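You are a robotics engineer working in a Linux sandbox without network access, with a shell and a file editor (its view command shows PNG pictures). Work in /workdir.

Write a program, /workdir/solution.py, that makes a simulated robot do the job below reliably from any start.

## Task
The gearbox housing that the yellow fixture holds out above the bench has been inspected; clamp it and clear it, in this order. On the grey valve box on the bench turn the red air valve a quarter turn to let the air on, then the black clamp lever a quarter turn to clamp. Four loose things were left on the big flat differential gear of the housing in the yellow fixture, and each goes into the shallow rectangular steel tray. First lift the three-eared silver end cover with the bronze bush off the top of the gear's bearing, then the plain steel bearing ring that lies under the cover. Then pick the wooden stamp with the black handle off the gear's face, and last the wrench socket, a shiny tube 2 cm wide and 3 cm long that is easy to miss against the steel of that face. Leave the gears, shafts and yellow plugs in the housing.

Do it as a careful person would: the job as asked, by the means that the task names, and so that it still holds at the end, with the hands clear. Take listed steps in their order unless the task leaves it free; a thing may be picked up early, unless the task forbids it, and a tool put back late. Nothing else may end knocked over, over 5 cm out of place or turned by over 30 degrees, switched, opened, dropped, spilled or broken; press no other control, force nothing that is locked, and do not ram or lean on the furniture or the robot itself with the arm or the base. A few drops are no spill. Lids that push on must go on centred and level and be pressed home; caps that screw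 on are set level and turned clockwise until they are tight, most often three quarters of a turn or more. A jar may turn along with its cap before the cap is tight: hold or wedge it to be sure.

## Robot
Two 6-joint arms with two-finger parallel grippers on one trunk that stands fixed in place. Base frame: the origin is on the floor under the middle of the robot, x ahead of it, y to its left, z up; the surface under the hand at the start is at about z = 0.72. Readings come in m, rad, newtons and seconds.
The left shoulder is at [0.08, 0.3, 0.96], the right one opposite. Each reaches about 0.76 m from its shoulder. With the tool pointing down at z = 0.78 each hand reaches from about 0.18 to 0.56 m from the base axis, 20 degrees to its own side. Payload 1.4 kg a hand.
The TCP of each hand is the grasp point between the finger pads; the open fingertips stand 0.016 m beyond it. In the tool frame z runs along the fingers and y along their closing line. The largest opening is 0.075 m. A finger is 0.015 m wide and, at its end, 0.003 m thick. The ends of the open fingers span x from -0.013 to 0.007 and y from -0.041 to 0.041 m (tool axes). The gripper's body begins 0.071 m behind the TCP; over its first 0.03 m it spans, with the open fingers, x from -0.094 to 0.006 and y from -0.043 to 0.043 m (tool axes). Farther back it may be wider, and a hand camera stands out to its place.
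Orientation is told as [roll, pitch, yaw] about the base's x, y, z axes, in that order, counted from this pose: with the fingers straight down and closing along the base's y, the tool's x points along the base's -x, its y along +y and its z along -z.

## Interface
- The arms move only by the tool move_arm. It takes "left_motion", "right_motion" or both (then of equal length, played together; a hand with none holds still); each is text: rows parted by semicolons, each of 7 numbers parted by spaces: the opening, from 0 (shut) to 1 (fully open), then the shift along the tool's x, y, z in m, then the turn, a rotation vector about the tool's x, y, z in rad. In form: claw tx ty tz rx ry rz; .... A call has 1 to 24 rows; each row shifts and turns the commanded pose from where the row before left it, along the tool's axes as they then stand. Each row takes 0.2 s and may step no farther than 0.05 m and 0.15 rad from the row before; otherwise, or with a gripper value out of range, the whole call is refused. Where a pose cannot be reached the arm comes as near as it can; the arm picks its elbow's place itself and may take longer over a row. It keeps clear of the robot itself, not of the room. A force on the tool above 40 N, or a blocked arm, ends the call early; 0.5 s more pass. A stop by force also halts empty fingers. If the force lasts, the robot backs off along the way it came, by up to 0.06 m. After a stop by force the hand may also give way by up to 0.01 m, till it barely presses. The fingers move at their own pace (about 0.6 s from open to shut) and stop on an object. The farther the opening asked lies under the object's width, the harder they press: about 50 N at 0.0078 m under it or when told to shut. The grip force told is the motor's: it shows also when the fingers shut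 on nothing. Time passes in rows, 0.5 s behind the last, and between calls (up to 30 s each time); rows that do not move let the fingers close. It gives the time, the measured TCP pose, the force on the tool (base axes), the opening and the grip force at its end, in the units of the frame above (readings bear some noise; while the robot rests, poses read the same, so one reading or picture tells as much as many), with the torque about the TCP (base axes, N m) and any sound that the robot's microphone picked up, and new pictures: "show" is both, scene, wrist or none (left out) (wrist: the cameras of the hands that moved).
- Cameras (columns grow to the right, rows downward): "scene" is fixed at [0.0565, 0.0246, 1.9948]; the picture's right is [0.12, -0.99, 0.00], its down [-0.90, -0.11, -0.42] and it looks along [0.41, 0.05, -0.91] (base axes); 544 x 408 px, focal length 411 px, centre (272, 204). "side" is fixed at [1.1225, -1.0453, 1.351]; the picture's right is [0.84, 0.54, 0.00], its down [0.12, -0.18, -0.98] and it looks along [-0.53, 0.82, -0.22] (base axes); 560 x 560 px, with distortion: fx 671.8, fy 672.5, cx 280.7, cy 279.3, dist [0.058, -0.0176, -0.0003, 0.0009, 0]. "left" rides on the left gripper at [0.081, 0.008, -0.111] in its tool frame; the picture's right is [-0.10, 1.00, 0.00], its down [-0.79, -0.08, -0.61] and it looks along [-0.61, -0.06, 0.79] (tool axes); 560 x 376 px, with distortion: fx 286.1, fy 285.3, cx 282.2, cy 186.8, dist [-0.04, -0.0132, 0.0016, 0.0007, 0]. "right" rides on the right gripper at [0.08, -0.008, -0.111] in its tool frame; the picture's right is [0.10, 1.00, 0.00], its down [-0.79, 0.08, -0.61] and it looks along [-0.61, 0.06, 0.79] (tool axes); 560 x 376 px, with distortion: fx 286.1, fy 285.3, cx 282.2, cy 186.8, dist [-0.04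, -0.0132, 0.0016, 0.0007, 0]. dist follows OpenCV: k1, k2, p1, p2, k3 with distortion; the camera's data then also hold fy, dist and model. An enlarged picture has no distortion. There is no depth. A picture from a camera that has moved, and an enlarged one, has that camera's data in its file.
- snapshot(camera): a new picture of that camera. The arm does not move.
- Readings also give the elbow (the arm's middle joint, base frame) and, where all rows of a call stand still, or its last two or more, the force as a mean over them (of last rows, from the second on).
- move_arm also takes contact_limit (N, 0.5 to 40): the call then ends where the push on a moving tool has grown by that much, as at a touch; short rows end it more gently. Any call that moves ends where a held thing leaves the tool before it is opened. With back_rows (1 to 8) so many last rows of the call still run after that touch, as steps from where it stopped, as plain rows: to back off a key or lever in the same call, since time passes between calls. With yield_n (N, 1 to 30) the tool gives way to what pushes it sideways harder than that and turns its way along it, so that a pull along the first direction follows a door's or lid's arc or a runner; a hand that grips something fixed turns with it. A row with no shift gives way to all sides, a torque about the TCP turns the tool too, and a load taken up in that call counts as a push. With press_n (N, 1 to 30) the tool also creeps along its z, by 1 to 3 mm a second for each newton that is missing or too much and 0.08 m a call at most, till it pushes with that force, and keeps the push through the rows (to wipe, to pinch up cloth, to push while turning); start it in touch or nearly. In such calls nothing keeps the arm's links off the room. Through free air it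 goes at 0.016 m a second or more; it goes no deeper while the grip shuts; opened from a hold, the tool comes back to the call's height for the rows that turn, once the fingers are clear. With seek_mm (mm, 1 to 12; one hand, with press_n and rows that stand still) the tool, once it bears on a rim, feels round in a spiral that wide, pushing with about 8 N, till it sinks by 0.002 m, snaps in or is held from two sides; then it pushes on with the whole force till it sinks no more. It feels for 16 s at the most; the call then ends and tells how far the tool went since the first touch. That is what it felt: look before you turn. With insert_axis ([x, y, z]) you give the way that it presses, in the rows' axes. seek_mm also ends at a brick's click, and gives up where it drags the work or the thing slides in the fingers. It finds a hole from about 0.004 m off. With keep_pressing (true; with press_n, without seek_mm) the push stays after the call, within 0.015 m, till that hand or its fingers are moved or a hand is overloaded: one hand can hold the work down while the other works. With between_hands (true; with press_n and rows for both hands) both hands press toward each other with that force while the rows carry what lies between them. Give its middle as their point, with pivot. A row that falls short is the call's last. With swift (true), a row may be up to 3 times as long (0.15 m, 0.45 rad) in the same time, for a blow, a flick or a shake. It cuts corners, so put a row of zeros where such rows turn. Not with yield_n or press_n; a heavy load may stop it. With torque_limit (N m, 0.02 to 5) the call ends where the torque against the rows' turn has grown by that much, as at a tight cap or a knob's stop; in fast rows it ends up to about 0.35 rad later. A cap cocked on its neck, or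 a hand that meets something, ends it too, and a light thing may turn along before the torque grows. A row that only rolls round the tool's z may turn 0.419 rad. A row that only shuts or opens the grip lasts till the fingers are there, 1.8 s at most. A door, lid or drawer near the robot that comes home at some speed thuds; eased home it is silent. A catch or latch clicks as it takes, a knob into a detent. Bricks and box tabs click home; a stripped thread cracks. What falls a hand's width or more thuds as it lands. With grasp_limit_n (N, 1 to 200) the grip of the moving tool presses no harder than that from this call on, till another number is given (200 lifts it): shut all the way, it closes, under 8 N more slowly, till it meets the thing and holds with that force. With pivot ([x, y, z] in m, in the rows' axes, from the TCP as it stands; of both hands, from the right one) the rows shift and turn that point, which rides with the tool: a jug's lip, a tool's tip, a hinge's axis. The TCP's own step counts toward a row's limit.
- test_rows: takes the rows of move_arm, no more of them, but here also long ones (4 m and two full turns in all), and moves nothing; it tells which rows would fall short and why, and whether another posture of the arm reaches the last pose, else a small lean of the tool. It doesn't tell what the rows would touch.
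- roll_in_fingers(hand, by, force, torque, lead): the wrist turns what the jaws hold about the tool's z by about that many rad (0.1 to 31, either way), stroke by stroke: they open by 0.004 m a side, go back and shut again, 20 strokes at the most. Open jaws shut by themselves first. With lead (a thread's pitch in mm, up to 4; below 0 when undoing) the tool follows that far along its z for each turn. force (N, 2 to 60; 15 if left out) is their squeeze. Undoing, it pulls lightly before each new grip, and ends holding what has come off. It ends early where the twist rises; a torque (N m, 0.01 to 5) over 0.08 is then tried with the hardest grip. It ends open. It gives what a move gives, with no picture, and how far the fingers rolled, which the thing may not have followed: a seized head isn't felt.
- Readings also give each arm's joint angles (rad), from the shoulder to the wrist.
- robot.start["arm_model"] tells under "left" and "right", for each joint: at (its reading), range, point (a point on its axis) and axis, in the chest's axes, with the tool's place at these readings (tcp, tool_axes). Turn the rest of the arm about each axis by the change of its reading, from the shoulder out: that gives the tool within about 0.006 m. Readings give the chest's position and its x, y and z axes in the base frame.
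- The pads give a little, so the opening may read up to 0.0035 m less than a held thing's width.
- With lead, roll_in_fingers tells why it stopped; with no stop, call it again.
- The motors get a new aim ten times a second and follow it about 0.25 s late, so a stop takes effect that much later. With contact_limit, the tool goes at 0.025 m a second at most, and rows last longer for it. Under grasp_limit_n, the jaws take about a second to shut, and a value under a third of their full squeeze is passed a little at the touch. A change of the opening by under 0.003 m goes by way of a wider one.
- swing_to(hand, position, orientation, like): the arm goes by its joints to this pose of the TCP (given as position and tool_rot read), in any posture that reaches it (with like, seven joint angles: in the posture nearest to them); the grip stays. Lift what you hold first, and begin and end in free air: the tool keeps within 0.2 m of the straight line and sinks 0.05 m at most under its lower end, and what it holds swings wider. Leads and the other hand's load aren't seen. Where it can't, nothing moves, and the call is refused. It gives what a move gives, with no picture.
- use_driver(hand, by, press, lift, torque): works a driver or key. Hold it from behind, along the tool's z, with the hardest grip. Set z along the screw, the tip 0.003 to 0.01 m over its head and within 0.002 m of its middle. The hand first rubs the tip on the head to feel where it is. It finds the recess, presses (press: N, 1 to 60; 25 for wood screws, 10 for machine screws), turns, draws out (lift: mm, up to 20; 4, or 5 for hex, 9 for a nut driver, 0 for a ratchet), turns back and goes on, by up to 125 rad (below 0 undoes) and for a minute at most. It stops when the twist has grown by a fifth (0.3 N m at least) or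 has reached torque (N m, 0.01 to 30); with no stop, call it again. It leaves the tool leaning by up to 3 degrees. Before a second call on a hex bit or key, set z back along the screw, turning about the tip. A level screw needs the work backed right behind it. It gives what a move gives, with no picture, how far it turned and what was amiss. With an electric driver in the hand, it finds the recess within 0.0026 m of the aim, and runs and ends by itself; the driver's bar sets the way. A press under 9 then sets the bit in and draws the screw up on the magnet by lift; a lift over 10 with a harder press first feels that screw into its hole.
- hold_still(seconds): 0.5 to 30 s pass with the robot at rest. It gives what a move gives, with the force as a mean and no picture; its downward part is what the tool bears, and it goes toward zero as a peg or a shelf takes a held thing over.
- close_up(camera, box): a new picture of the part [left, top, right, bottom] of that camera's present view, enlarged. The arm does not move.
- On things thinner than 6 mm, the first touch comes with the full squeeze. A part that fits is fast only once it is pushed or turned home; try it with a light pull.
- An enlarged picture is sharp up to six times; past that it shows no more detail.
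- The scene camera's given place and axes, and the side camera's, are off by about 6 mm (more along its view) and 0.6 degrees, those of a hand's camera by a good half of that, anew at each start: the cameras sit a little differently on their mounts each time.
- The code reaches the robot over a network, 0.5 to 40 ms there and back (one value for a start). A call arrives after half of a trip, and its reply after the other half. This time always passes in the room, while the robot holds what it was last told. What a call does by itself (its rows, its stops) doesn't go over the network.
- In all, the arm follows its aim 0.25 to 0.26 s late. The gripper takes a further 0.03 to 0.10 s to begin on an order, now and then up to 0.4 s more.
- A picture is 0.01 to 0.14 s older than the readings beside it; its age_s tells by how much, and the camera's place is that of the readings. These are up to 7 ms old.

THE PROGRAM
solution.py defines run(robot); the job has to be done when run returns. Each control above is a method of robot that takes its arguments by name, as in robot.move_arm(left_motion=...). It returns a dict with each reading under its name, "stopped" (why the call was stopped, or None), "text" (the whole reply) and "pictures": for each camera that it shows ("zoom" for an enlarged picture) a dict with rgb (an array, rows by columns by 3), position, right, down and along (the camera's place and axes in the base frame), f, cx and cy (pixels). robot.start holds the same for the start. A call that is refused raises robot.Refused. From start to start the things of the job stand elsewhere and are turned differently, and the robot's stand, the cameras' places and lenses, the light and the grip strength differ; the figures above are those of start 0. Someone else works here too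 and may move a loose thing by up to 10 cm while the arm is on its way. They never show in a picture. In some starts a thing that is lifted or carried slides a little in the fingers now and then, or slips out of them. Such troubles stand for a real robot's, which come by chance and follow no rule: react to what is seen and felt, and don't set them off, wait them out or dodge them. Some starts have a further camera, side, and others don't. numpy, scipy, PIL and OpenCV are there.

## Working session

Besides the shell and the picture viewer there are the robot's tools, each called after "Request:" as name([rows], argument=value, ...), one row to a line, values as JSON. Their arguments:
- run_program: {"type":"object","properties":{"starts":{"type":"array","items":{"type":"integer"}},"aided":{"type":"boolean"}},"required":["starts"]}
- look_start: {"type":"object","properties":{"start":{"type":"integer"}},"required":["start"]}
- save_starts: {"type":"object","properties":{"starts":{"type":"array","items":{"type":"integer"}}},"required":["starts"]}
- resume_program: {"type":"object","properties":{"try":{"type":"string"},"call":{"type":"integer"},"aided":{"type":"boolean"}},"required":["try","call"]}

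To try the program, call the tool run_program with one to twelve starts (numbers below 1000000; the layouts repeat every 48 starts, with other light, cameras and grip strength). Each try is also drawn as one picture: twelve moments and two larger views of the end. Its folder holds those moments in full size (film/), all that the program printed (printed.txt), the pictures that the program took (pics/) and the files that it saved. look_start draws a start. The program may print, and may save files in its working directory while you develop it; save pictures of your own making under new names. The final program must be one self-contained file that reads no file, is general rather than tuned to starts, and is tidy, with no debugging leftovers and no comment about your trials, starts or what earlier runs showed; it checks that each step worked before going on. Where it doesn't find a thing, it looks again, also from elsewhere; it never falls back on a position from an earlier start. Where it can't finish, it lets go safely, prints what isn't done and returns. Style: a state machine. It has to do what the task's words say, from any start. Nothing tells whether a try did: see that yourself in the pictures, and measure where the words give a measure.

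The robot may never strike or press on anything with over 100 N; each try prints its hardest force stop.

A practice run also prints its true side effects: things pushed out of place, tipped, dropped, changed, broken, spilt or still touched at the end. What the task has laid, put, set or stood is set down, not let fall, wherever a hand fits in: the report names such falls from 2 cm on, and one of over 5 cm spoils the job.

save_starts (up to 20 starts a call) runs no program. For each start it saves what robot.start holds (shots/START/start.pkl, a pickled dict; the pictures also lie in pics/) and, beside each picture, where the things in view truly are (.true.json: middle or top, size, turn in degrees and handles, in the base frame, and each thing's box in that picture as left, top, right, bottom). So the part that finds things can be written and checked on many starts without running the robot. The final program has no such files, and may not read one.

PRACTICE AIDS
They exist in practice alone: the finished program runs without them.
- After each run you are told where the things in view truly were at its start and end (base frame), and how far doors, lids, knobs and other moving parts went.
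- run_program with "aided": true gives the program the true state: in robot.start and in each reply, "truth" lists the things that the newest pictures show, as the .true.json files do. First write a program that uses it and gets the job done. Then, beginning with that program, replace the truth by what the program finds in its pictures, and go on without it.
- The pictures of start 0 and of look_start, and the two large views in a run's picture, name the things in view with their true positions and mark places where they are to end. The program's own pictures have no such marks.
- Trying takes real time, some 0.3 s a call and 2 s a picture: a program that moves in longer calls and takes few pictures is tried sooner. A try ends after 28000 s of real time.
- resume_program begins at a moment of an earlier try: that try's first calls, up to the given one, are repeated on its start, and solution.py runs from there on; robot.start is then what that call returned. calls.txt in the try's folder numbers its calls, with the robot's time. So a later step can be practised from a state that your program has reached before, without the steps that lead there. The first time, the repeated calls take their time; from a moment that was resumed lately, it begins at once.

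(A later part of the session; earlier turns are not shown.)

```bash
cd /workdir; cat src/40_arm.py src/60_ways.py
```

```text
# ---------------------------------------------------------------- the arms

MOST_ROWS = 24  # of one call


class Trouble(Exception):
    """A step did not work out."""


class Chain:
    """The joints of one arm, to tell beforehand which poses it reaches."""

    def __init__(self, start, side):
        model = start['arm_model'][side]
        chest, origin = np.array(start['chest axes'], float).T, np.array(start['chest position'], float)
        self.free = [k for k, (low, high) in enumerate(model['range']) if high > low]
        self.at = np.array(model['at'])[self.free]
        self.low, self.high = np.array(model['range'])[self.free].T + [[0.04], [-0.04]]
        self.high[3] = min(self.high[3], 1.25)  # bent farther, the gripper can meet the wrist
        self.points = np.array(model['point'])[self.free] @ chest.T + origin
        self.axes = np.array(model['axis'])[self.free] @ chest.T
        self.tool = Pose(chest @ model['tcp'] + origin, squared(chest @ np.array(model['tool_axes']).T))
        self.shoulder = self.points[1]

    def forward(self, angles):
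        """The tool's pose and its Jacobian."""
        turn, shift, points, axes = np.eye(3), np.zeros(3), [], []
        for point, axis, change in zip(self.points, self.axes, angles - self.at):
            points.append(turn @ point + shift)
            axes.append(turn @ axis)
            joint = rot(axis * change)
            turn, shift = turn @ joint, turn @ (point - joint @ point) + shift
        tool = Pose(turn @ self.tool.at + shift, turn @ self.tool.axes)
        return tool, np.vstack([np.cross(axes, tool.at - np.array(points)).T, np.transpose(axes)])

    def solve(self, pose, bend, slack=0.0):
        """The nearest joint readings with the elbow's at `bend` or more, and whether they give the pose."""
        angles, low, scale = self.at, np.r_[self.low[:2], bend, self.low[3:]], np.repeat([1, 0.2], 3)
        for _ in range(25):
            tool, jacobian = self.forward(angles + slack)
            miss = np.r_[pose.at - tool.at, cv2.Rodrigues(pose.axes @ tool.axes.T)[0].ravel()] * scale
            if np.linalg.norm(miss) < 5e-4:
                return angles, True
            jacobian *= scale[:, None]
            step = jacobian.T @ np.linalg.solve(jacobian @ jacobian.T + 1e-5 * np.eye(6), miss)
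            angles = np.clip(angles + step / max(1, np.abs(step).max() / 0.4), low, self.high)
        return angles, False


class Belief:
    """A Kalman filter for how a hand truly stands at one site.

    It holds how far each joint is off its reading, and how far the site is off where the scene camera puts it."""
    SPREAD = np.r_[np.radians([0.8, 0.8, 1.0, 4.0, 1.5, 1.2]), 0.007, 0.007, 0.005]
    DRIFT = np.r_[np.radians([0.07, 0.07, 0.1, 0.3, 0.25, 0.25]), 0.0005, 0.0005, 0.0005]

    def __init__(self):
        self.error, self.doubt, self.angles = np.zeros(9), np.diag(self.SPREAD ** 2), None

    def drift(self, angles):
        if self.angles is not None:
            self.doubt += np.diag(self.DRIFT ** 2) * (1 + 6 * np.linalg.norm(angles - self.angles))
        self.angles = angles

    def learn(self, jacobian, move, information):
        expected = jacobian @ self.doubt @ jacobian.T
        gain = self.doubt @ jacobian.T @ np.linalg.inv(expected)
        self.error += gain @ move
        self.doubt -= gain @ (expected - np.linalg.inv(np.linalg.inv(expected) + information)) @ gain.T


class Hand:
    """One arm. Its poses are true ones: the readings plus an error that the hand's camera measures."""

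    def __init__(self, robot, side):
        self.robot, self.side, self.reply = robot, side, robot.start
        self.outward = 1 if side == 'left' else -1
        self.chain = Chain(robot.start, side)
        self.command = self.reading()
        self.claw, self.laden, self.adrift = 1.0, False, False
        self.site, self.beliefs = None, collections.defaultdict(Belief)
        self.camera = View(robot.start['pictures'][side])
        self.mount = self.find_mount(self.camera)

    def find_mount(self, view):
        """Where the camera sits on the hand, from its picture of the open fingers."""
        view = view.placed(self.reading().inward(Pose(view.eye, view.axes)))
        fit = Fit(Sketch(view, [Thing(OPEN_FINGERS, np.zeros(3))]), view.eye, 0.013 * np.eye(6), 3000)
        return fit.undone(Pose(view.eye, view.axes)) if fit.edges > 0.35 else Pose(view.eye, view.axes)

    def reading(self):
        turn = Rotation.from_euler('xyz', self.reply[self.side + '_tool_rot']).as_matrix()
        return Pose(np.array(self.reply[self.side + '_position'], float), turn @ TOOL_DOWN)

    def angles(self):
        return np.array(self.reply[self.side + '_joint angles'])[self.chain.free]

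    def error_at(self, angles):
        """The tool's true pose at some joint readings, in the axes of the pose that is read there."""
        error = self.beliefs[self.site].error
        true = self.chain.forward(angles + error[:6])[0]
        return self.chain.forward(angles)[0].inward(Pose(true.at + error[6:], true.axes))

    def pose(self):
        return self.reading().outward(self.error_at(self.angles()))

    def solve(self, pose):
        error = self.beliefs[self.site].error
        return self.chain.solve(Pose(pose.at - error[6:], pose.axes), 0.49, error[:6])

    def as_read(self, pose):
        return pose.outward(self.error_at(self.solve(pose)[0]).inward(Pose(np.zeros(3), np.eye(3))))

    def width(self):
        return self.reply[self.side + '_grip_width']

    def lag(self):
        return np.linalg.norm(self.command.at - self.reading().at)

    def reaches(self, *poses):
        return all(self.solve(pose)[1] for pose in poses)

    def within_reach(self, command):
        """A commanded pose, with the fingers as much flatter as keeps the elbow from straightening."""
        poses = [Pose(command.at, command.axes @ rot([0, -tilt, 0])) for tilt in np.arange(0, 0.35, 0.01)]
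        return next((pose for pose in poses if self.chain.solve(pose, 0.44)[1]), command)

    def heading_to(self, point):
        return bearing(point - self.chain.shoulder)

    def steepest(self, at, heading, dips):
        """The pose at a point with the first of the dips that the arm can take."""
        poses = [Pose(at, attitude(heading, dip)) for dip in dips]
        return next((pose for pose in poses if self.reaches(pose)), poses[-1])

    def send(self, rows, **options):
        """Play rows. Gives how many of them ran, since a row that is out of reach ends the call."""
        text = '; '.join(' '.join('%.5f' % value for value in (self.claw, *row)) for row in rows)
        self.reply = self.robot.move_arm(**{self.side + '_motion': text}, **options)
        stopped, short = self.reply['stopped'], re.search(r'out of reach.*?row (\d+)', self.reply['text'])
        for row in rows:
            self.command = self.command.outward(Pose(row[:3], rot(row[3:])))
        sagging = self.laden and self.lag() < 0.06
        if stopped or short:
            self.command, self.adrift = self.reading(), True
        if stopped and not (sagging and 'blocked' in stopped):
            raise Trouble('the %s arm %s' % (self.side, stopped))
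        return int(short[1]) if short else len(rows)

    def anchor(self):
        """Command the present pose outright, if a call that ended early has left the commanded one in doubt."""
        if self.adrift:
            self.command, self.adrift = self.reading(), False
            at, turn, angles = (self.reply[self.side + key] for key in ('_position', '_tool_rot', '_joint angles'))
            with contextlib.suppress(self.robot.Refused):
                self.reply = self.robot.swing_to(hand=self.side, position=at, orientation=turn, like=angles)

    def steps(self, goals, pace):
        """Poses on straight lines from the commanded one through the goals, gently at both ends of each call."""
        knots = [self.command, *goals]
        turns = [rotvec(a.axes.T @ b.axes) for a, b in zip(knots, goals)]
        run = np.cumsum([0] + [max(np.linalg.norm(b.at - a.at), np.linalg.norm(turn) / 3, 1e-6)
                               for a, b, turn in zip(knots, goals, turns)])
        count = math.ceil(run[-1] / pace * MOST_ROWS / (MOST_ROWS - 1)) + 1
        strides = np.where(np.arange(1, count + 1) % MOST_ROWS < 2, 1, 2)
        strides[-1] = 1
        places = np.interp(np.cumsum(strides) / strides.sum() * run[-1], run, np.arange(len(knots)))
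        return [Pose(knots[k].at + (place - k) * (knots[k + 1].at - knots[k].at),
                     knots[k].axes @ rot((place - k) * turns[k]))
                for place, k in zip(places, np.minimum(places.astype(int), len(turns) - 1))]

    def follow(self, goals, pace, lead=0.03, **options):
        """Go through the goals, leading the command by what the soft joints now trail it, up to lead (m)."""
        if not self.laden:
            self.anchor()
        reading = self.reading()
        lag = np.r_[self.command.at - reading.at, rotvec(self.command.axes @ reading.axes.T)]
        lag *= min(1.0, lead / (np.linalg.norm(lag[:3]) + 1e-9))
        poses = self.steps([self.within_reach(Pose(goal.at + lag[:3], rot(lag[3:]) @ goal.axes))
                            for goal in map(self.as_read, goals)], pace)
        for _ in range(8):
            rows = [before.inward(pose) for before, pose in zip([self.command, *poses], poses[:MOST_ROWS])]
            poses = poses[self.send([np.r_[row.at, rotvec(row.axes)] for row in rows], **options):]
            if not poses:
                return
            poses = self.steps(poses[1:] or poses, pace)
        raise Trouble('the way is beyond the reach of the %s arm' % self.side)

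    def travel(self, *goals, **options):
        self.follow(goals, 0.02 if self.laden else 0.035, **options)

    def creep(self, *goals, **options):
        self.follow(goals, 0.008, **options)

    def aim(self, point):
        """Bring the TCP in line with a point by the wrist alone, whose joints stick the least."""
        for _ in range(4):
            angles = self.chain.solve(self.command, 0.3)[0]
            tool, jacobian = self.chain.forward(angles)
            turn = np.linalg.lstsq(jacobian[:3, 3:5], point - self.pose().at, rcond=None)[0]
            size = np.linalg.norm(jacobian[:3, 3:5] @ turn)
            if size < 0.002:
                return
            angles = angles + np.r_[0, 0, 0, turn * min(1.0, 0.008 / size), 0]
            row = tool.inward(self.chain.forward(angles)[0])
            self.send([np.r_[row.at, rotvec(row.axes)], np.zeros(6)])

    def stroke(self, way):
        """Come down to a way and push along it until its end, a firm stop, or a lever that snaps free; then rise."""
        places = np.array([pose.at for pose in way])
        self.travel(way[0].moved(up=0.065))
        self.creep(way[0].moved(up=0.04))
        self.creep(way[0])
        for _ in range(30):
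            gaps = np.linalg.norm((places - self.pose().at)[:, :2], axis=1)
            left = len(way) - 1 - gaps.argmin()
            if left == 0 or gaps.min() > 0.010 or self.lag() > (0.028 if left < 12 else 0.088):
                break
            self.creep(way[min(gaps.argmin() + 6, len(way) - 1)], lead=0.09)
        self.creep(self.pose(), lead=0.0)
        self.travel(self.pose().moved(up=0.06), lead=0.0)

    def open_to(self, width):
        self.claw = min(width / FULL_OPENING, 1.0)
        self.send(np.zeros((3, 6)), grasp_limit_n=200)

    def share_in_view(self, pose, points):
        return self.camera.placed(pose.outward(self.mount)).shows(points, 20).mean()

    def look(self):
        self.reply = self.robot.hold_still(seconds=0.5)
        picture = self.robot.snapshot(camera=self.side)['pictures'][self.side]
        return View(picture).placed(self.pose().outward(self.mount))

    def register(self, things, others=()):
        """Look at known things, which others may hide, and learn the hand's error from them. Gives the view."""
        view, belief = self.look(), self.beliefs[self.site]
        first = belief.angles is None
        belief.drift(self.angles())
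        jacobian = np.c_[self.chain.forward(self.angles())[1], np.eye(6, 3)]
        spread = 2.5 * np.linalg.cholesky(jacobian @ belief.doubt @ jacobian.T)
        start = pose = self.pose()
        rough = (1, 30000, -50, 200) if first else (1, 4000, -5, 200)
        for share, samples, border, most in (rough, (0.3, 1000, 4, 600)):
            sketch = Sketch(view.placed(pose.outward(self.mount)), things, others, border, most)
            fit = Fit(sketch, pose.at, share * spread, samples, 0.02 * share)
            pose = fit.undone(pose)
        if fit.edges < (0.24 if first else 0.2):
            del self.beliefs[self.site]
            raise Trouble('the %s hand does not recognise what is before it' % self.side)
        belief.learn(jacobian, np.r_[pose.at - start.at, rotvec(pose.axes @ start.axes.T)], sketch.information(pose.at))
        return view.placed(self.pose().outward(self.mount))

    def bulk(self):
        """Balls (centre, radius) that hold the whole arm."""
        tool = self.pose()
        joints = [self.chain.shoulder, self.reply[self.side + '_elbow'], tool.point(WRIST), tool.backed(0.04).at]
        balls = [(centre, 0.085) for a, b in zip(joints, joints[1:]) for centre in np.linspace(a, b, 8)]
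        return [*balls, (tool.point(self.mount.at), 0.05)]

    def outline(self, opening):
        """Balls (centres in the tool's axes, radii) that stand for the fingers, the body and the camera."""
        balls = [(x, side * (opening * 500 + y), z, 1.5)
                 for z, upper, thick in FINGER_SECTIONS for side in (1, -1)
                 for x, y in ((5, 1.5), (5, thick - 1.5), (upper / 2, thick - 1.5), (upper + 1.5, 1.5))]
        balls += [(x, y, z, 6) for x in (0, -45, -88) for y in (-50, -25, 0, 25, 50) for z in (-72, -100)]
        balls += [(-40, 0, z, 40) for z in (-140, -180, -220)]
        balls += [(x, 9 * self.outward, z, radius)
                  for x, z, radius in ((20, -121, 8), (38, -121, 8), (56, -121, 8), (88, -121, 10), (82, -115, 13))]
        balls += [(x, y * self.outward, z, 2) for x, z in ((100, -123), (89, -109), (86, -134)) for y in (1, 9, 17)]
        balls = np.array(balls) / 1000.0
        return balls[:, :3], balls[:, 3]

    def clearance(self, at, axes, opening, obstacles):
        """The least gap between the hand and the obstacles, for one tool position or many."""
        centres, radii = self.outline(opening)
        points = np.asarray(at)[..., None, :] + centres @ axes.T
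        return np.min([(thing.distance(points) - radii).min(-1) for thing in obstacles], axis=0)


# ---------------------------------------------------------------- ways for the hand that clears the gear

SLOPE = 0.4  # of the way down to a part on the gear
HOLDS = ((0.011, 0.0), (0.008, 0.0015), (0.005, 0.003))  # of the fingertips: past the middle of a part, and raised
COLUMN = (0.99, 1.1, 1.27)  # heights of the stops in the free column of air between the robot and the housing


class Grip(NamedTuple):
    part: Part
    pose: Pose
    opening: float
    widths: tuple
    merit: float
    slide: float = 0  # degrees round the gear's axis, for a part that is to be slid and not lifted


def best(grips):
    return max(grips, key=lambda grip: grip.merit, default=None)


def tips_at(point, heading, dip, beyond):
    """The pose with the fingertips at the height of a point, and so far beyond it."""
    axes = attitude(heading, dip)
    return Pose(point + level(heading) * beyond - axes @ FINGERTIP, axes)


def way_to(pose):
    """Places of the TCP as it comes down to a grip on the gear."""
    return np.array([pose.moved(back, back * SLOPE).at for back in (0, 0.012, 0.024, 0.04, 0.06)])


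def way_from(pose):
    """Poses that draw the open fingers off a part that they have set down."""
    return pose.backed(0.02).moved(up=0.032), pose.moved(0.02, 0.08)


def hovering(pose, back):
    """Drawn back from a grip, at a height where the fingers pass over everything on the gear."""
    return pose.moved(back, FACE_Z + 0.1 - pose.point(FINGERTIP)[2])


def entry(pose):
    """Where the way to a pinch begins."""
    return pose.backed(0.08).moved(up=0.05)


def shunned(part, heading):
    return sum(0.005 * math.exp(-((heading - missed) / 12) ** 2) for missed in part.missed)


class Ways:
    """Chooses poses that the arm reaches and that keep the hand clear of things."""

    def __init__(self, cell, hand):
        self.cell, self.hand = cell, hand
        self.corners = np.sign(level(hand.heading_to(cell.tray.at)) @ cell.tray.axes)[:2]

    def feasible(self, *poses):
        """Whether the arm reaches poses over the bench, with its wrist well clear of the housing."""
        wrists = np.array([pose.point(WRIST) for pose in poses])
        return self.cell.fixed(BULGES).distance(wrists).min() > 0.11 and self.hand.reaches(*poses)

    def before_gear(self, z):
        """A stop in the column. A laden hand keeps its dip as well as it can, so that the part stays level."""
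        hand, heading = self.hand, self.hand.heading_to(self.cell.gear.at)
        at = self.cell.gear.at - level(heading) * np.interp(z, [1.15, 1.27], [0.26, 0.23])
        dip = np.interp(z, [0.93, 1.27], [60, 30])
        if hand.laden:
            dip = max(angles_of(hand.pose().axes)[1], np.interp(z, COLUMN[:2], [26, 10]))
        return hand.steepest(np.r_[at[:2], z], heading, dip + np.array([0, -4, 6, -8, 12, *range(-12, -70, -4)]))

    def upward(self):
        return [self.before_gear(z) for z in COLUMN if z > min(self.hand.pose().at[2] - 0.03, COLUMN[1])]

    def downward(self):
        return [self.before_gear(z) for z in COLUMN[::-1] if z < max(self.hand.pose().at[2] + 0.08, COLUMN[1])]

    def lookouts(self):
        """Raised poses in which the arm hides different parts of the bench."""
        top, hand = self.before_gear(COLUMN[-1]), self.hand
        poses = [top.swung(hand.chain.shoulder, -hand.outward * swing) for swing in (30, 55)]
        return [top] + [pose for pose in poses if abs(angles_of(pose.axes)[0]) < 80 and hand.reaches(pose)]

    def over_gear(self, part):
        hand, at = self.hand, part.thing.at
        poses = [hovering(tips_at(at, hand.heading_to(at), dip, 0.0), 0.09) for dip in (20, 16, 12, 8, 4)]
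        return next((pose for pose in poses if hand.reaches(pose.moved(back=-0.02))), poses[-1])

    def over_bench(self, thing):
        """A pose that shows the hand's camera much of a thing on the bench, and keeps a held part well over it."""
        hand, foot, hull, poses = self.hand, thing.footprint()[0], thing.hull(), []
        present = angles_of(hand.pose().axes)[1]
        for back, swing, dip in product((0.1, 0.06, 0.02, -0.04, -0.08), range(-60, 61, 20), range(46, 89, 6)):
            heading = hand.heading_to(foot) + swing
            pose = Pose(foot - level(heading) * back + UP * 0.16, attitude(heading, dip))
            cost = 0.015 * abs(dip - present) + 4 * abs(back) if hand.laden else 0.004 * abs(dip - 70)
            poses.append((hand.share_in_view(pose, hull) - cost - 0.003 * abs(swing), pose))
        for _, pose in sorted(poses, key=lambda pair: -pair[0]):
            if hand.clearance(*pose, FULL_OPENING, [TRUNK, self.cell.fixed(BULGES)]) > 0.025 and self.feasible(pose):
                return pose
        raise Trouble('the %s hand cannot get over that part of the bench' % hand.side)

    def grips(self, part, headings=None, slide=0, ignored=None):
        """Ways to hold a part that stands on the gear, and to slide it some degrees round the gear's axis.

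        Their merit is in the room round the fingers and the camera, a deep hold, and a bent elbow."""
        hand, cell, point = self.hand, self.cell, part.thing.at + UP * part.tips
        straight = hand.heading_to(point)
        loose, housing = [cell.fixed(GEAR), *cell.things_on('gear', part, ignored)], [cell.fixed(BULGES)]
        for heading, (beyond, above) in product(headings or straight + np.arange(-54, 55, 3), HOLDS):
            for dip in (*range(1, 6), *range(6, 31, 2)):
                pose = tips_at(point + UP * above, heading, dip, beyond)
                ends = [pose.swung(cell.gear.at, angle) for angle in {0, slide}]
                solved = [hand.solve(end) for end in ends]
                if not all(reached for _, reached in solved):
                    break
                room, gap = (min(hand.clearance(way_to(end), end.axes, part.opening, things).min() for end in ends)
                             for things in (loose, housing))
                if room > 0.0 and gap > -0.008:
                    stretch = max(0.7 - min(angles[2] for angles, _ in solved), 0)
                    merit = (min(room, 0.006) + min(3 * gap - 0.004, gap, 0.006) + beyond + 2e-4 * min(dip, 20)
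                             - 0.12 * stretch ** 2 - 5e-5 * abs(heading - straight) - shunned(part, heading))
                    yield Grip(part, pose, part.opening, part.widths, merit, slide)

    def plan_slide(self, part, least):
        """A grip that slides the stamp to where it leaves a part a grip of more than some merit, or None."""
        hand, stamp, centre = self.hand, self.cell.stamp, self.cell.gear.at
        free, merits = sorted(self.grips(part, ignored=stamp), key=lambda grip: -grip.merit)[:250], {}
        obstacles = [self.cell.fixed(HOUSING), *self.cell.things_on('gear', stamp, part)]
        for sense in (1, -1):
            for angle in sense * np.arange(8, 81, 8):
                slid = stamp.thing.swung(centre, angle)
                if min(thing.distance(slid.hull() + UP * 0.01).min() for thing in obstacles) < 0.006:
                    break
                rooms = [hand.clearance(way_to(grip.pose), grip.pose.axes, grip.opening, [slid]).min() for grip in free]
                merits[angle] = max([-1.0] + [grip.merit + min(room - 0.012, 0) for grip, room in zip(free, rooms)])
        for angle in sorted(merits, key=lambda angle: 1e-4 * abs(angle) - merits[angle]):
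            grip = merits[angle] > least and best(self.grips(stamp, slide=angle))
            if grip and grip.merit > 0.018:
                return grip
        return None

    def plan_grip(self, part):
        """The best grip for a part on the gear; or one that slides the stamp aside, if that makes much more room."""
        grip, stamp = best(self.grips(part)), self.cell.stamp
        if part is self.cell.ring and stamp.thing and not (grip and grip.merit > 0.016):
            grip = self.plan_slide(part, grip.merit + 0.002 if grip else 0.0) or grip
        if not grip:
            raise Trouble('there is no room to take the %s' % part.name)
        return grip

    def pinch_poses(self, thing, pinch, dips):
        """Poses with the pads at a pinch and the fingers clear of what the thing lies on, and what each costs."""
        hand, lifts = self.hand, np.arange(0, 0.0085, 0.001)
        straight, ground = hand.heading_to(thing.at), Thing([Solid((-50, 1), 60)], thing.footprint()[0])
        for twist, dip in product(range(0, 360, pinch.every), dips):
            point = thing.world((level(twist) * pinch.radius + UP * pinch.z) / 1000)
            across = thing.axes @ spin(twist) @ pinch.closing
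            across *= math.copysign(1, across @ level(straight + 90))
            heading, roll = bearing(across) - 90, math.degrees(math.atan2(across[2], np.linalg.norm(across[:2])))
            axes = attitude(heading, dip, roll)
            places = point - axes @ PAD + UP * lifts[:, None]
            free = np.minimum(hand.clearance(places, axes, pinch.width / 1000 + 0.003, [thing, ground]),
                              hand.clearance(places, axes, pinch.opening(), [ground])) > -0.001
            if abs(roll) < 50 and free.any():
                cost = 1e-4 * abs(roll) + 4e-5 * abs(wrap(heading - straight))
                cost += 0.3 * lifts[free.argmax()] + 3e-5 * abs(dip - np.mean(dips))
                yield Pose(places[free.argmax()], axes), cost

    def plan_pinch(self, part):
        """The way to take up a fallen part, as it lies, that leaves the most room round the hand."""
        hand, cell, grips = self.hand, self.cell, []
        if part.thing.at[2] > HIGH_UP:
            dips, margin, near = range(0, 41, 5), -0.006, [cell.fixed(GEAR), *cell.things_on('gear')]
        else:
            dips, margin = range(48, 91, 6), 0.01
            near = [cell.fixed(BLUE_TRAY), Thing(TRAY_WALLS, cell.tray.at, cell.tray.yaw), cell.box, *cell.levers,
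                    *cell.things_on('tray')]
        for rank, pinch in enumerate(part.pinches):
            width, opening = pinch.width / 1000, pinch.opening()
            for pose, cost in self.pinch_poses(part.thing, pinch, dips):
                if self.feasible(pose, entry(pose)):
                    way = np.array([pose.backed(back).at for back in (0.005, 0.015, 0.04, 0.08)] + [entry(pose).at])
                    room = min(hand.clearance(way, pose.axes, opening, [part.thing, *near]).min(),
                               hand.clearance(way, pose.axes, opening, [TRUNK, cell.fixed(BULGES)]).min() - margin)
                    if room > 0.001:
                        merit = min(room, 0.008) - cost - 0.002 * rank - shunned(part, angles_of(pose.axes)[0])
                        grips.append(Grip(part, pose, opening, (max(width - 0.008, EMPTY), width + 0.008), merit))
        if not grips:
            raise Trouble('there is no room to take up the %s' % part.name)
        return best(grips)

    def spots_for(self, part, tray, bounds):
        """The best spots for a part in a tray, and their merits: towards its corner, with room left for the rest."""
        spots = np.array([(x, y, 4) for x in range(-60, 61, 6) for y in range(-80, 81, 8)]) / 1000
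        bias, spots = 0.06 * spots[:, :2] @ (self.corners * part.corner), tray.world(spots)
        room = np.min([thing.distance(spots + UP * 0.005) for thing in bounds], axis=0)
        room[TRUNK.distance(spots + UP * 0.12) < 0.065] = -1
        apart, size = np.linalg.norm(spots[:, None] - spots, axis=2), part.thing.footprint()[1]
        free, least = np.minimum(room, apart - size), np.minimum(room - size, 0.008)
        for other in (thing.footprint()[1] for thing in self.cell.things_on('gear')):
            then = np.argmax(np.minimum(free - other, 0.008) + 0.06 * apart, axis=1)
            least = np.minimum(least, free[np.arange(len(spots)), then] - other)
            free = np.minimum(free, apart[then] - other)
        merits = np.minimum(room - size, 0.01) + 2 * least + bias
        top = np.argsort(-merits)[:40]
        return spots[top], merits[top]

    def plan_place(self, grip, tray):
        """A pose that sets a held part down in a tray, and the part as it will then lie."""
        hand, cell, part = self.hand, self.cell, grip.part
        foot, (held, steep, roll) = part.thing.footprint()[0], angles_of(grip.pose.axes)
        tips = grip.pose.point(FINGERTIP) - foot - level(held) * part.runs_on * (part.thing is part.stood)
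        tips[2] = max(tips[2] - 0.001, 0.002)
        laid = cell.things_on('tray')
        bounds = [Thing(TRAY_WALLS, tray.at, tray.yaw), *(thing.plinth(12) for thing in laid)]
        (spots, merits), plans = self.spots_for(part, tray, bounds), []
        for swing, dip in product(range(-90, 91, 15), range(28, 89, 4)):
            heading = hand.heading_to(tray.at) + swing
            axes = attitude(heading, dip, roll)
            places = spots + spin(heading - held) @ tips - axes @ FINGERTIP
            gaps = np.minimum(hand.clearance(places, axes, grip.opening, [*bounds, *laid, cell.box, *cell.levers]),
                              hand.clearance([places, places + UP * 0.08], axes, grip.opening, [TRUNK]).min(0) - 0.008)
            most = min(places[0, 2] + (axes @ hand.mount.at)[2] - 0.018 - BENCH_Z, 0.008)
            tilt = abs(dip - steep)
            scores = merits + np.minimum(gaps, most) - max(2e-4 * tilt, 2e-3 * (tilt - 36)) - 5e-5 * abs(swing)
            plans += [(score, Pose(at, axes), heading, spot) for score, at, spot in zip(scores, places, spots)]
        for _, pose, heading, spot in sorted(plans, key=lambda plan: -plan[0])[:2000]:
            if self.feasible(*way_from(pose), pose.moved(up=0.08), pose):
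                return pose, part.thing.swung(foot, heading - held).shifted(spot - foot)
        raise Trouble('the tray is out of reach')
```

```bash
cd /workdir; cat src/50_cell.py src/20_shapes.py; cat dev/debug.py; cat dev/hook2.py
```

```text
# ---------------------------------------------------------------- where things are

SURE = 0.45  # the likeness from which a fallen part is taken to be itself


class Pinch(NamedTuple):
    """A place to hold a fallen part by, in millimetres about its axis, which recurs every so many degrees."""
    radius: float
    z: float
    width: float
    closing: tuple = (1, 0, 0)  # the line of the jaws: outward, round the axis, along it
    every: int = 15

    def opening(self):
        return min(self.width / 1000 + 0.024, FULL_OPENING)


@dataclass(eq=False)
class Part:
    """A loose thing to be cleared. Lengths are in metres."""
    name: str
    shape: list
    tips: float          # height of the fingertips above its foot, to take it off the gear
    opening: float       # of the jaws as they come in for that
    widths: tuple        # least and most between the jaws when they hold it so
    corner: tuple        # of the tray that it goes to
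    runs_on: float       # ahead of the fingers, as it swings flat there
    rests: list          # the ways that it can lie after a fall, each a tilt and a twist in degrees
    leans: list          # and, roughly, lean on something
    pinches: list
    place: str = 'gear'  # or 'astray', 'tray'
    thing: Thing = None  # as it was last seen
    stood: Thing = None  # as it last stood on the gear
    missed: list = field(default_factory=list)     # headings from which the hand did not get it
    searches: list = field(default_factory=list)   # whether each found it
    ruled_out: list = field(default_factory=list)  # what was mistaken for it, or could not be got at


class Cell:
    """What the cameras have shown of the work place."""

    def __init__(self, robot, hands):
        self.robot, self.hands = robot, hands
        self.cover = Part('end cover', COVER, 0.019, 0.045, (0.028, 0.033), (1, 1), 0.008,
                          [(0, 0), (180, 0), (138, 22), (138, 98)], list(product((22, 48, 158), (0, 60))),
                          [Pinch(0, 25, 29), Pinch(0, 14, 54), Pinch(25, 4, 20), Pinch(24, 9.5, 19, (0, 0, 1)),
                           Pinch(41, 4, 18, (0, 1, 0), 120)])
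        self.ring = Part('bearing ring', RING, -0.003, 0.075, (0.063, 0.071), (-1, -1), 0.007,
                         [(0, 0), (180, 0)], [(22, 0), (48, 0), (132, 0), (158, 0)],
                         [Pinch(30, 8, 9), Pinch(0, 8, 68.6)])
        self.stamp = Part('stamp', STAMP, 0.041, 0.050, (0.010, 0.028), (1, -1), -0.004,
                          [(0, 0), (103, 0), (91, 90)], [(25, 0), (25, 90), (65, 0), (65, 90), (115, 90)],
                          [Pinch(0, 57, 26), Pinch(0, 31, 14)])
        self.socket = Part('socket', SOCKET, 0.011, 0.042, (0.016, 0.031), (-1, 1), 0.0,
                           [(0, 0), (85, 0)], [],
                           [Pinch(0, 14, 19), Pinch(0, 14, 28, (0, 0, 1))])
        self.parts = [self.cover, self.ring, self.stamp, self.socket]
        self.gear = self.box = self.tray = self.levers = None
        self.scene = View(robot.start['pictures']['scene'])
        self.backdrop = np.full(self.scene.rgb.shape, np.nan)

    def next_part(self):
        return next((part for part in self.parts if part.place in ('gear', 'astray')), None)

    def things_on(self, place, *but):
        return [part.thing for part in self.parts if part.thing and part.place == place and part not in but]

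    def accounted_for(self, part):
        return self.things_on('tray') + part.ruled_out

    def fixed(self, shape):
        return Thing(shape, self.gear.at, self.gear.yaw)

    def in_tray(self, thing):
        return (np.abs(self.tray.local(thing.hull())[:, :2]) < TRAY[0].half + TRAY[0].radius + 0.002).all()

    # ---- pictures

    def snapshot(self, camera):
        return View(self.robot.snapshot(camera=camera)['pictures'][camera])

    def overview(self):
        self.scene = self.snapshot('scene')
        return self.scene

    def views(self):
        """The overview, and then what each other camera shows."""
        yield self.scene
        yield from (self.snapshot(camera) for camera in self.robot.start['pictures'] if camera != 'scene')

    def close_up(self, point, radius):
        scene = self.scene
        half = radius * scene.f / np.linalg.norm(point - scene.eye) * scene.size / scene.size[1]
        corner = np.clip(scene.pixels(point) - half, 0, scene.size - 2 * half)
        box = [int(value) for value in (*corner, *(corner + 2 * half))]
        return View(self.robot.close_up(camera='scene', box=box)['pictures']['zoom'])

    def bare_detail(self):
        """The detail of the overview, with no numbers where the arms are."""
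        arms = self.scene.covered(ball for hand in self.hands for ball in hand.bulk())
        return np.where(arms[..., None], np.nan, self.scene.detail())

    def keep_backdrop(self):
        """Note how the work place looks, wherever the arms do not hide it."""
        now = self.bare_detail()
        self.backdrop = np.where(np.isnan(now), self.backdrop, now)

    def changes(self, part):
        """Spots on the bench where something of a part's size has come into the overview, the plainest first."""
        scene, now = self.scene, self.bare_detail()
        fresh = np.abs(now - self.backdrop)
        change = np.minimum(fresh, np.abs(now)) - 0.5 * cv2.dilate(np.nan_to_num(abs(self.backdrop)), np.ones((3, 3)))
        change = np.clip(np.nan_to_num(change.max(2)) - 3 * np.nanmedian(fresh), 0, 0.06)
        known = [(at + UP * 0.01, size + 0.01) for at, size in map(Thing.footprint, self.accounted_for(part))]
        change[scene.covered(known + [(point, 0.009) for point in Sketch(scene, [self.tray]).pairs[:, 0]])] = 0
        size = Thing(part.shape, UP).footprint()[1] * scene.f / np.linalg.norm(self.tray.at - scene.eye)
        change = cv2.GaussianBlur(change, (0, 0), 0.75 * size + 1)
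        rows, columns = np.nonzero((change > 0.005) & (change == cv2.dilate(change, np.ones((9, 9)))))
        for pixel in np.c_[columns, rows][np.argsort(-change[rows, columns])]:
            low, high = (scene.on_plane(pixel, z) - UP * 0.01 for z in (BENCH_Z + 0.01, FACE_Z))
            if self.fixed(BENCH).distance(low) < 0.01 < min(self.box.distance(low), self.fixed(BULGES).distance(high)):
                yield low

    # ---- finding things: each tells whether it did

    def find_box(self, view):
        found = []
        for pixel in patches(view.tint_map('red') > 0.5)[:8]:
            box = Thing(VALVE_BOX, view.on_plane(pixel, BENCH_Z + BOX_HEIGHT + 0.025) - UP * 0.025)
            things = [box, Thing(lever('red'), box.at, -90), Thing(lever('black'), box.world(BLACK_PIVOT))]
            found.append(seek(view, things, 0.035, 100, samples=5000))
        if not found:
            return False
        things, _ = max(found, key=lambda pair: pair[1].edges)
        view = self.close_up(things[0].world([0.02, -0.09, 0]), 0.16)
        (self.box, *self.levers), fit = seek(view, things, 0.02, 8, samples=10000)
        return fit.edges > 0.38

    def find_gear(self, view):
        at = np.array([0.6, 0.0, FACE_Z])
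        things = [Thing(GEAR, at), Thing(RING, at + UP * SEAT), Thing(COVER[:3], at + UP * (SEAT + 0.016))]
        things, _ = seek(view, things, (0.3, 0.6), samples=40000)
        view = self.close_up(things[0].at, 0.17)
        (gear, self.ring.thing, cover), fit = seek(view, things, 0.02, samples=4000)
        (self.cover.thing,), _ = seek(view, [Thing(COVER, cover.at)], 0.002, 60)
        (housing,), _ = seek(view, [Thing(HOUSING, gear.at, self.box.yaw)], 0.002, 10, [gear], 1000)
        self.gear = Thing(GEAR + HOUSING, gear.at, housing.yaw)
        return fit.edges > 0.25

    def find_tray(self, view):
        """Anywhere on the bench at first, and later near where it was; what lies in it has gone along."""
        old = self.tray or Thing(TRAY, [0.42, 0, BENCH_Z])
        reach, samples = (0.12, 20000) if self.tray else ((0.3, 0.6), 100000)
        (tray,), _ = seek(view, [old], reach, 90, samples=samples)
        (tray,), fit = seek(self.close_up(tray.at, 0.16), [tray], 0.015, 5, [TRUNK], 4000)
        if fit.edges < 0.48:
            return False
        self.tray = Thing(TRAY, tray.at, old.yaw + wrap(2 * (tray.yaw - old.yaw)) / 2)
        for part in self.parts:
            if part.place == 'tray':
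                part.thing = part.thing.swung(old.at, self.tray.yaw - old.yaw).shifted(tray.at - old.at)
        return True

    def find_on_gear(self, part, view):
        """Standing on the gear: where it was last, or else anywhere on the face."""
        others = self.things_on('gear', part, self.socket)
        if part is self.socket:
            at, clearness = odd_spot(view, self.gear, others)
            if clearness > 1.2:
                part.thing = part.stood = Thing(SOCKET, at)
            return clearness > 1.2

        def on_face(points):
            return np.abs(np.linalg.norm(points - self.gear.at, axis=1) - 0.078) < 0.016

        guess = part.thing
        for _ in range(2):
            if guess:
                (thing,), fit = seek(view, [guess], 0.008, 15 * (part is not self.ring), [self.gear, *others])
                if fit.edges > 0.38:
                    part.thing = part.stood = thing
                    return True
            if part is self.stamp:
                (guess,), _ = seek(view, [Thing(STAMP, self.gear.at)], 0.094, 90, samples=200000, allowed=on_face)
        return False

    def recognise(self, view, part, spot, reach):
        taken = [thing.plinth(30) for thing in self.accounted_for(part)]
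        return recognise(view, part, spot, reach, [self.box, self.fixed(HUB + BLUE_TRAY), *taken])

    def find_fallen(self, part, spots):
        """Any way up, round the likeliest of some spots. Each has a reach, and a wide one holds more look-alikes.

        A doubtful likeness does not count while the part may still stand on the gear, and calls for a nearer look."""
        found, most = None, SURE if part.thing is part.stood and not part.searches else 0.37
        for spot, reach in spots:
            thing, score = self.recognise(self.close_up(spot, reach + 0.06), part, spot, reach)
            if score - 0.8 * reach > most:
                found, most = thing, score - 0.8 * reach
            if most > 0.55:
                break
        if found:
            part.thing, part.place = found, 'tray' if most > SURE and self.in_tray(found) else 'astray'
        return found is not None


# ---------------------------------------------------------------- shapes, in millimetres

def mark(z, radius=0.0, half=(0, 0), at=(0, 0), **more):
    """An outline that shows in pictures and takes no room."""
    return Solid(z, radius, half, at, seen='t', filled=False, **more)


BENCH_Z = 0.72
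FACE_Z = 1.161
HIGH_UP = 1.1  # what is higher than this is on the housing
BOX_HEIGHT = 0.055
SEAT = 0.040

GEAR = [Solid((-30, 0), 92, seen='t'), mark(0, 82), Solid((-1, 9), (65, 62), seen='t'), mark(9, 55),
        Solid((17, 20), 35.5, seen='fs'), Solid((20, 36), (35.5, 31), seen='ts'), Solid((9, 40), 27, seen='s')]
HUB = [Solid((0, 40), 10, seen='')]
BOLTS = [(78, 106), (4, 115), (-46, 105), (-93, 68), (-113, -32), (-92, -74), (-41, -122), (3, -158)]
HOUSING = ([Solid((-200, -2), 111, seen=''), Solid((-20, -2), 15, (12, 0), (-117, 9), seen='', turn=-4),
            mark(-2, 104, arc=(90, 215)), mark(-2, 7, at=(-130, 9)), mark(-2, 15, at=(-129, 9), arc=(85, 265)),
            Solid((-200, -2), 1, (110, 45), (10, -120), seen='', turn=-42),
            Solid((-30, 30), 31, at=(55, -114), seen=''), Solid((30, 100), 10, at=(55, -114), seen=''),
            Solid((-30, 26), 31, at=(131, 12), seen='')]
           + [mark(-2, 4.5, at=bolt) for bolt in BOLTS]
           + [mark(-2, 9.5, at=bolt, arc=bearing(bolt) + np.array([-80, 80])) for bolt in BOLTS]
           + [Solid((-30, -2), 3, at=bolt, seen='') for bolt in BOLTS])
BULGES = ([solid for solid in HOUSING if solid.filled]
          + [Solid((-200, -2), radius, at=at, seen='')
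             for radius, at in (*zip((11, 11, 10, 11, 16, 13, 16, 16), BOLTS), (113, (0, 0)), (42, (-73, 33)),
                                (15, (-130, 9)), (15, (-117, 8)))])
RING = [Solid((0, 16), 34.3, bore=(31, 25.7))]
EARS = {angle: 40 * level(angle)[:2] for angle in (0, 120, 240)}
COVER = ([Solid((0, 8.5), 35, bore=15), Solid((8.5, 19), 27, bore=15), Solid((19, 31), 14.7, bore=11.7, tint='tan')]
         + [Solid((0, 8.5), 9, at=at, seen='ft', arc=(angle - 110, angle + 110)) for angle, at in EARS.items()]
         + [mark(z, 4.8, at=at) for at in EARS.values() for z in (0, 8.5)])
STAMP = [Solid((0, 3.5), 0, (24, 12), seen='f'), Solid((3.5, 18), 1, (24, 12), tint='tan'),
         Solid((18, 41), (7, 6.2), seen='s'), Solid((41, 54), (6.2, 12.3), seen='s'),
         Solid((54, 60), (12.3, 13), seen='s'), Solid((60, 68), (13, 8.3), seen='ts')]
SOCKET = [Solid((0, 28), 9.5)]
TRAY = [Solid((0, 25), 12, (73, 93), filled=False, seen='t'), mark(2, 6, (73, 93))]
VALVE_BOX = [Solid((-55, 0), 3, (66, 121), (25, -90)), mark(0, 0, (7.5, 40), (-31.5, -20)),
             mark(0, 0, (7.5, 45), (-31.5, -150)), Solid((-41, -11), 0, (0, 75), (-45.5, -90), filled=False)]


def lever(tint):
    return [Solid((0, 22), 10.5, seen='fs', tint=tint), Solid((14, 32), 2, (33.5, 3.5), (26, 0), tint=tint)]


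FINGER_EDGES = [[(4.4, 41.2, 16.3), (4.4, 45, -8.7), (4.4, 61, -46.7)], [(4.4, 37.3, 13.3), (4.4, 42, -54.5)],
                [(1.4, 38.5, 17.3), (-1.6, 38, 16.5), (-7.6, 38, 14.3), (-19.6, 38.5, 2.3), (-32.8, 39, -12.7),
                 (-48, 40.4, -29)], [(4.4, 45, -61.2), (4.4, 60, -60.9)]]
OPEN_FINGERS = [Wire(np.array(edge) * [1, side, 1]) for edge in FINGER_EDGES for side in (1, -1)]
FINGER_SECTIONS = [(15, -8, 3.5), (8, -14, 4.5), (0, -21, 6), (-9, -29, 7.5), (-20, -39, 12), (-32, -50, 17),
                   (-46, -62, 23.5), (-60, -70, 23.5)]  # place along the finger, upper edge, thickness
FULL_OPENING = 0.075
EMPTY = 0.0015  # the most that the jaws read when they are shut on nothing
FINGERTIP = np.array([0.0065, 0.0, 0.016])  # its lower corner
PAD = np.array([-0.002, 0.0, 0.006])
BLACK_PIVOT = np.array([0.0, -0.125, 0.0])
TRAY_WALLS = [Solid((0, 25), 1, half, at, seen='') for side in (1, -1)
              for half, at in (((2, 104), (82 * side, 0)), ((84, 2), (0, 102 * side)))]
BENCH = [Solid((-470, -441), 0, (215, 450), (-170, -275), seen='')]  # its front part, from the gear's face
BLUE_TRAY = ([Solid((-441, -423), 1, (3, 170), (-114, -59), seen='')]
             + [Solid((-441, -415), 27, at=(-67, y), seen='') for y in (61, -19, -99, -179)])
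TRUNK = Thing([Solid((820, 905), 10, (125, 420), (50, 0), seen='')]
              + [Solid((905, 1010), 60, at=(70, 300 * side), seen='') for side in (1, -1)], np.zeros(3))


# ================================================================ development logging
import time as _time, traceback as _tb
np.set_printoptions(suppress=True, linewidth=220, precision=1)
_S = {'n': 0, 'truth': {}, 't0': _time.time(), 'job': None, 'sim': 0}
_NAMES = {id(COVER): 'bearing end cover', id(RING): 'bearing outer ring', id(STAMP): 'inspection stamp', id(SOCKET): 'socket', id(TRAY): 'steel drip tray'}

def _log(*a):
    with open('log.txt', 'a') as f: print('[%5.1f]' % _S['sim'], *a, file=f)
    if a[0] in ('  SOUND',) or a[0].startswith('END'): print('[%5.1f]' % _S['sim'], *[str(x)[:150] for x in a])

def _save(view, things, tag, others=()):
    _S['n'] += 1
    s = 2 if view.size[0] == 560 else 1.5
    im = cv2.resize(view.rgb, None, fx=s, fy=s, interpolation=cv2.INTER_CUBIC)
    for u, v in np.rint((view.pixels(Sketch(view, things, others, 0, 3000).pairs[:, 0]) + .5) * s - .5).astype(int):
        im[v, max(u - 1, 0):u + 1] = (255, 0, 0)
    if view.size[0] == 560: im = im[::-1, ::-1].copy()
    cv2.putText(im, '%d %s' % (_S['n'], tag), (6, im.shape[0] - 8), 0, 0.7, (255, 255, 0), 2)
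    cv2.imwrite('d%03d.jpg' % _S['n'], im[..., ::-1])
    return _S['n']

_fit = Fit.__init__
def _f(self, *a, **k):
    _fit(self, *a, **k); _S['fit'] = self
Fit.__init__ = _f

def dip_of(a): return angles_of(a)[1]
def _tilt(t): return np.degrees(np.arccos(np.clip(t.axes[2, 2], -1, 1)))
_seek = seek
def seek(view, things, *a, **k):
    out, fit = _seek(view, things, *a, **k)
    if _S.get('quiet'): return out, fit
    name = _NAMES.get(id(things[0].shape), 'other%d' % len(things[0].shape))
    n = [_save(v, out, name) for v in [view] if (v.size[0] == 560 and name != 'steel drip tray') or v.f > 600]
    _log('  seek', name, n, 'at', out[0].at * 1000, 'yaw %.0f' % out[0].yaw, 'moved', (out[0].at - things[0].at) * 1000, 'e %.2f t %.2f' % (fit.edges, fit.tint))
    return out, fit
_rec = recognise
def recognise(view, part, spot, reach, others):
    _S['quiet'] = 1; t, e = _rec(view, part, spot, reach, others); _S['quiet'] = 0
    if t is None: return t, e
    _log('  recognise', _NAMES[id(part.shape)], _save(view, [t], 'recognise %.2f' % e), 'spot', spot * 1000, 'foot', t.footprint()[0] * 1000, 'tilt %.0f e %.2f' % (_tilt(t), e))
    return t, e
_chg = Cell.changes
def _c(self, part):
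    out = list(_chg(self, part)); _S['n'] += 1; im = self.scene.rgb.copy(); im[np.isnan(self.bare_detail() - self.backdrop)] //= 2; im = cv2.resize(im, None, fx=1.5, fy=1.5)
    for k, p in enumerate(out): cv2.putText(im, str(k), tuple(int(x) for x in self.scene.pixels(p) * 1.5), 0, 0.5, (255, 0, 0), 1)
    cv2.imwrite('d%03d.jpg' % _S['n'], im[..., ::-1]); _log('  changes', _S['n'], len(out)); return out
Cell.changes = _c

import pickle as _pk
_look = Hand.look
def _l(self):
    v = _look(self); _S['look'] = v; return v
Hand.look = _l
_odd = odd_spot
def odd_spot(*a):
    out = _odd(*a); _log('  odd_spot', out[0] * 1000, '%.2f' % out[1]); return out
_reg = Hand.register
def _err(h):
    p, r = h.pose(), h.reading()
    return (p.at - r.at) * 1000, np.degrees(rotvec(r.axes.T @ p.axes))
def _r(self, things, *a, **k):
    prior = copy.deepcopy(self.beliefs[self.site]); view = None
    try:
        view = _reg(self, things, *a, **k)
    finally:
        f = _S['fit']; v = f.sketch.view; v = v.placed(f.undone(Pose(v.eye, v.axes)))
        n = _save(v, things, 'reg %s %.2f' % (self.site, f.edges))
        now = _err(self); post = self.beliefs[self.site]; self.beliefs[self.site] = prior; old = _err(self); self.beliefs[self.site] = post
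        _log('  register', self.site, n, 'e %.2f' % f.edges, 'off', now[0], now[1], 'change', now[0] - old[0], now[1] - old[1], 'q', np.degrees(post.error[:6]), post.error[6:] * 1000)
        names = {id(globals()[k]): k for k in ('COVER', 'RING', 'STAMP', 'SOCKET', 'TRAY', 'VALVE_BOX')}
        _pk.dump(dict(n=n, site=self.site, side=self.side, jpg=cv2.imencode('.png', v.rgb)[1], f=v.f, centre=v.centre, eye=v.eye, axes=v.axes, mount=tuple(self.mount), laden=bool(self.laden),
                      reply={k: x for k, x in self.reply.items() if k.startswith(self.side)}, e=f.edges, truth=_S.get('raw'),
                      things=[(names.get(id(t.shape), 'gear' if len(t.shape) > 9 else t.shape[0].tint), t.at, t.yaw) for t in things]), open('look%03d.pkl' % n, 'wb'))
    return view
Hand.register = _r

_follow = Hand.follow
def _s(self, goals, pace, *a, **k):
    _follow(self, goals, pace, *a, **k)
    _log('  move', goals[-1].at * 1000, 'dip %.0f' % dip_of(goals[-1].axes), 'miss', (goals[-1].at - self.pose().at) * 1000, 'lag', (self.command.at - self.reading().at) * 1000, 'w %.1f' % (self.width() * 1000), 'elbow', self.reply[self.side + '_joint angles'][3])
Hand.follow = _s

_aim = Hand.aim
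def _a(self, point):
    t, b = _S['sim'], point - self.pose().at; _aim(self, point)
    _log('  aim', point * 1000, 'from', b * 1000, 'to', (point - self.pose().at) * 1000, 'dip %.1f' % dip_of(self.pose().axes), 'F', self.force())
Hand.aim = _a
Hand.force = lambda self: np.array(self.reply[self.side + '_contact_force'])

_send = Hand.send
def _se(self, rows, **k):
    try: return _send(self, rows, **k)
    finally:
        _S['sim'] = self.reply['time_s']; _S.setdefault('trace', []).append(0)
        if 'heard:' in self.reply['text']: _log('  heard', re.search('heard:.*', self.reply['text'])[0])
        if self.reply['stopped']: _log('  STOP', self.reply['stopped'])
        if 'out of reach' in self.reply['text']: _log('  STOP', re.search('out of reach.*', self.reply['text'])[0][40:])
        _r = self.reading()
        with open('moves.txt', 'a') as f: print('[%5.1f]' % _S['sim'], self.side, len(rows), 'cmd', self.command.at * 1000, 'read-cmd', (_r.at - self.command.at) * 1000, np.degrees(rotvec(_r.axes @ self.command.axes.T)), 'F', self.force(), 'T', self.reply[self.side + '_torque'], 'w %.1f' % (self.width() * 1000), np.round(self.reply[self.side + '_joint angles'], 2).tolist(), repr([l for l in self.reply['text'].split('\n') if not l.startswith(('left_', 'right_', 'chest', 'time_s', 'left joints', 'right joints'))]), file=f)
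        if not np.any(rows): _log('  jaws', self.claw, self.width(), 'F', self.force())
Hand.send = _se

class _Robot:
    def __init__(self, r): self._r = r
    def __getattr__(self, k):
        f = getattr(self._r, k)
        if k not in ('snapshot', 'close_up'): return f
        def g(**kw):
            out = f(**kw)
            _S['raw'] = out.get('truth')
            for t in out.get('truth') or []:
                if t['name'] in list(_NAMES.values()) + ['red air valve', 'black clamp lever']:
                    c = np.array(t['centre']); old = _S['truth'].get(t['name'])
                    if old is None or np.linalg.norm(c - old) > 0.0015:
                        _log('    TRUTH', t['name'], c * 1000, t.get('yaw'), 'tilt', t.get('tilt'), t.get('foot_top_z')); _S['truth'][t['name']] = c
            return out
        return g

def _grip(self, out):
    p = out.pose; cl = lambda th: 1000 * self.hand.clearance(p.at, p.axes, out.opening, th)
    _log('  plan_grip', out.part.name, 'slide', out.slide, p.at * 1000, 'heading %.0f dip %.0f merit %.1f' % (bearing(p.axes[:, 2]), dip_of(p.axes), out.merit * 1000), 'room %.1f gap %.1f' % (cl([self.cell.fixed(GEAR)] + self.cell.things_on('gear', out.part)), cl([self.cell.fixed(BULGES)])), 'q', np.round(self.hand.solve(p)[0], 2).tolist())

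def _wrap(cls, name):
    f = getattr(cls, name)
    def g(self, *a, **k):
        if name == 'close_in': _grip(self.ways, self.grip)
        if cls is Job: _log('STATE', name, getattr(self.cell.next_part(), 'name', ''), 'real %.0f' % (_time.time() - _S['t0']))
        try: out = f(self, *a, **k)
        except Trouble as e:
            _log('TROUBLE', e); raise
        if name == 'plan_place':
            p = out[0]; obs = [Thing(TRAY_WALLS, a[1].at, a[1].yaw), self.cell.box, TRUNK] + self.cell.things_on('tray')
            _log('  ' + name, p.at * 1000, np.array(angles_of(p.axes)), 'gap %.1f' % (1000 * self.hand.clearance(p.at, p.axes, a[0].opening, obs)), 'local', a[1].local(out[1].footprint()[0]) * 1000)
        if name == 'plan_pinch':
            _log('  ' + name, out.pose.at * 1000, np.array(angles_of(out.pose.axes)), 'local', a[0].thing.local(out.pose.point(PAD)) * 1000, 'opening %.0f merit %.1f' % (out.opening * 1000, out.merit * 1000))
        if name == 'plan_grip': _grip(self, out)
        return out
    g.__name__ = name
    setattr(cls, name, g)
_STATES = 'survey look_again view_levers turn_lever leave_levers view_bench meet_tray view_gear choose_grip approach close_in slide_aside lift carry lay_down check_laid withdraw recover search view_astray pinch give_up'.split()
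for _n in _STATES: _wrap(Job, _n)
for _n in ('plan_grip', 'plan_pinch', 'plan_place'): _wrap(Ways, _n)

_carry = Job.carry
def _cr(self):
    out = _carry(self)
    if self.grip.part is self.cell.socket and not _S.get('bare'):
        _S['bare'] = 1; _log('  BARE', '%.2f' % _odd(self.cell.close_up(self.cell.gear.at, 0.13), self.cell.gear, [])[1])
    return out
_cr.__name__ = 'carry'; Job.carry = _cr

_run = run
def run(robot):
    try: _run(_Robot(robot))
    except Trouble: pass
    except Exception: print(_tb.format_exc()[-500:]); _log(_tb.format_exc())
    _log('END real %.0f' % (_time.time() - _S['t0']))


# ================================================================ drop test over the gear
_rng = np.random.default_rng(int(_time.time() * 1000) % 100000)
_dropped = set()
_which = ['end cover', 'bearing ring', 'bearing ring'][_rng.integers(3)]
_survey = Job.survey
def _sv(self):
    _survey(self); self.turned = 2
    return self.leave_levers
_sv.__name__ = 'survey'; Job.survey = _sv
_lift = Job.lift
def _lf(self):
    part = self.grip.part
    if self.hand.site != 'gear' or _dropped or part.name != _which: return _lift(self)
    _dropped.add(part.name)
    hand, start = self.hand, self.hand.pose()
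    hand.laden, part.place = True, 'astray'
    for _ in range(3):
        if hand.pose().at[2] < start.at[2] + 0.012:
            hand.creep(start.moved(0.007, 0.022), lead=0.045)
    k = _rng.uniform(0.0, 1.0)
    hand.travel(start.moved(0.007 + 0.053 * k, 0.022 + 0.028 * k))
    _log('DROP', part.name, hand.pose().at * 1000); print('DROP', part.name, round(7 + 53 * k))
    hand.open_to(part.opening); hand.claw = 0
    raise Trouble('dropped')
_lf.__name__ = 'lift'; Job.lift = _lf
_resume = Job.resume
def _rs(self):
    if _dropped and [p for p in self.cell.parts if p.name == _which][0].place == 'tray':
        print('RECOVERED'); return self.withdraw
    return _resume(self)
_rs.__name__ = 'resume'; Job.resume = _rs
```

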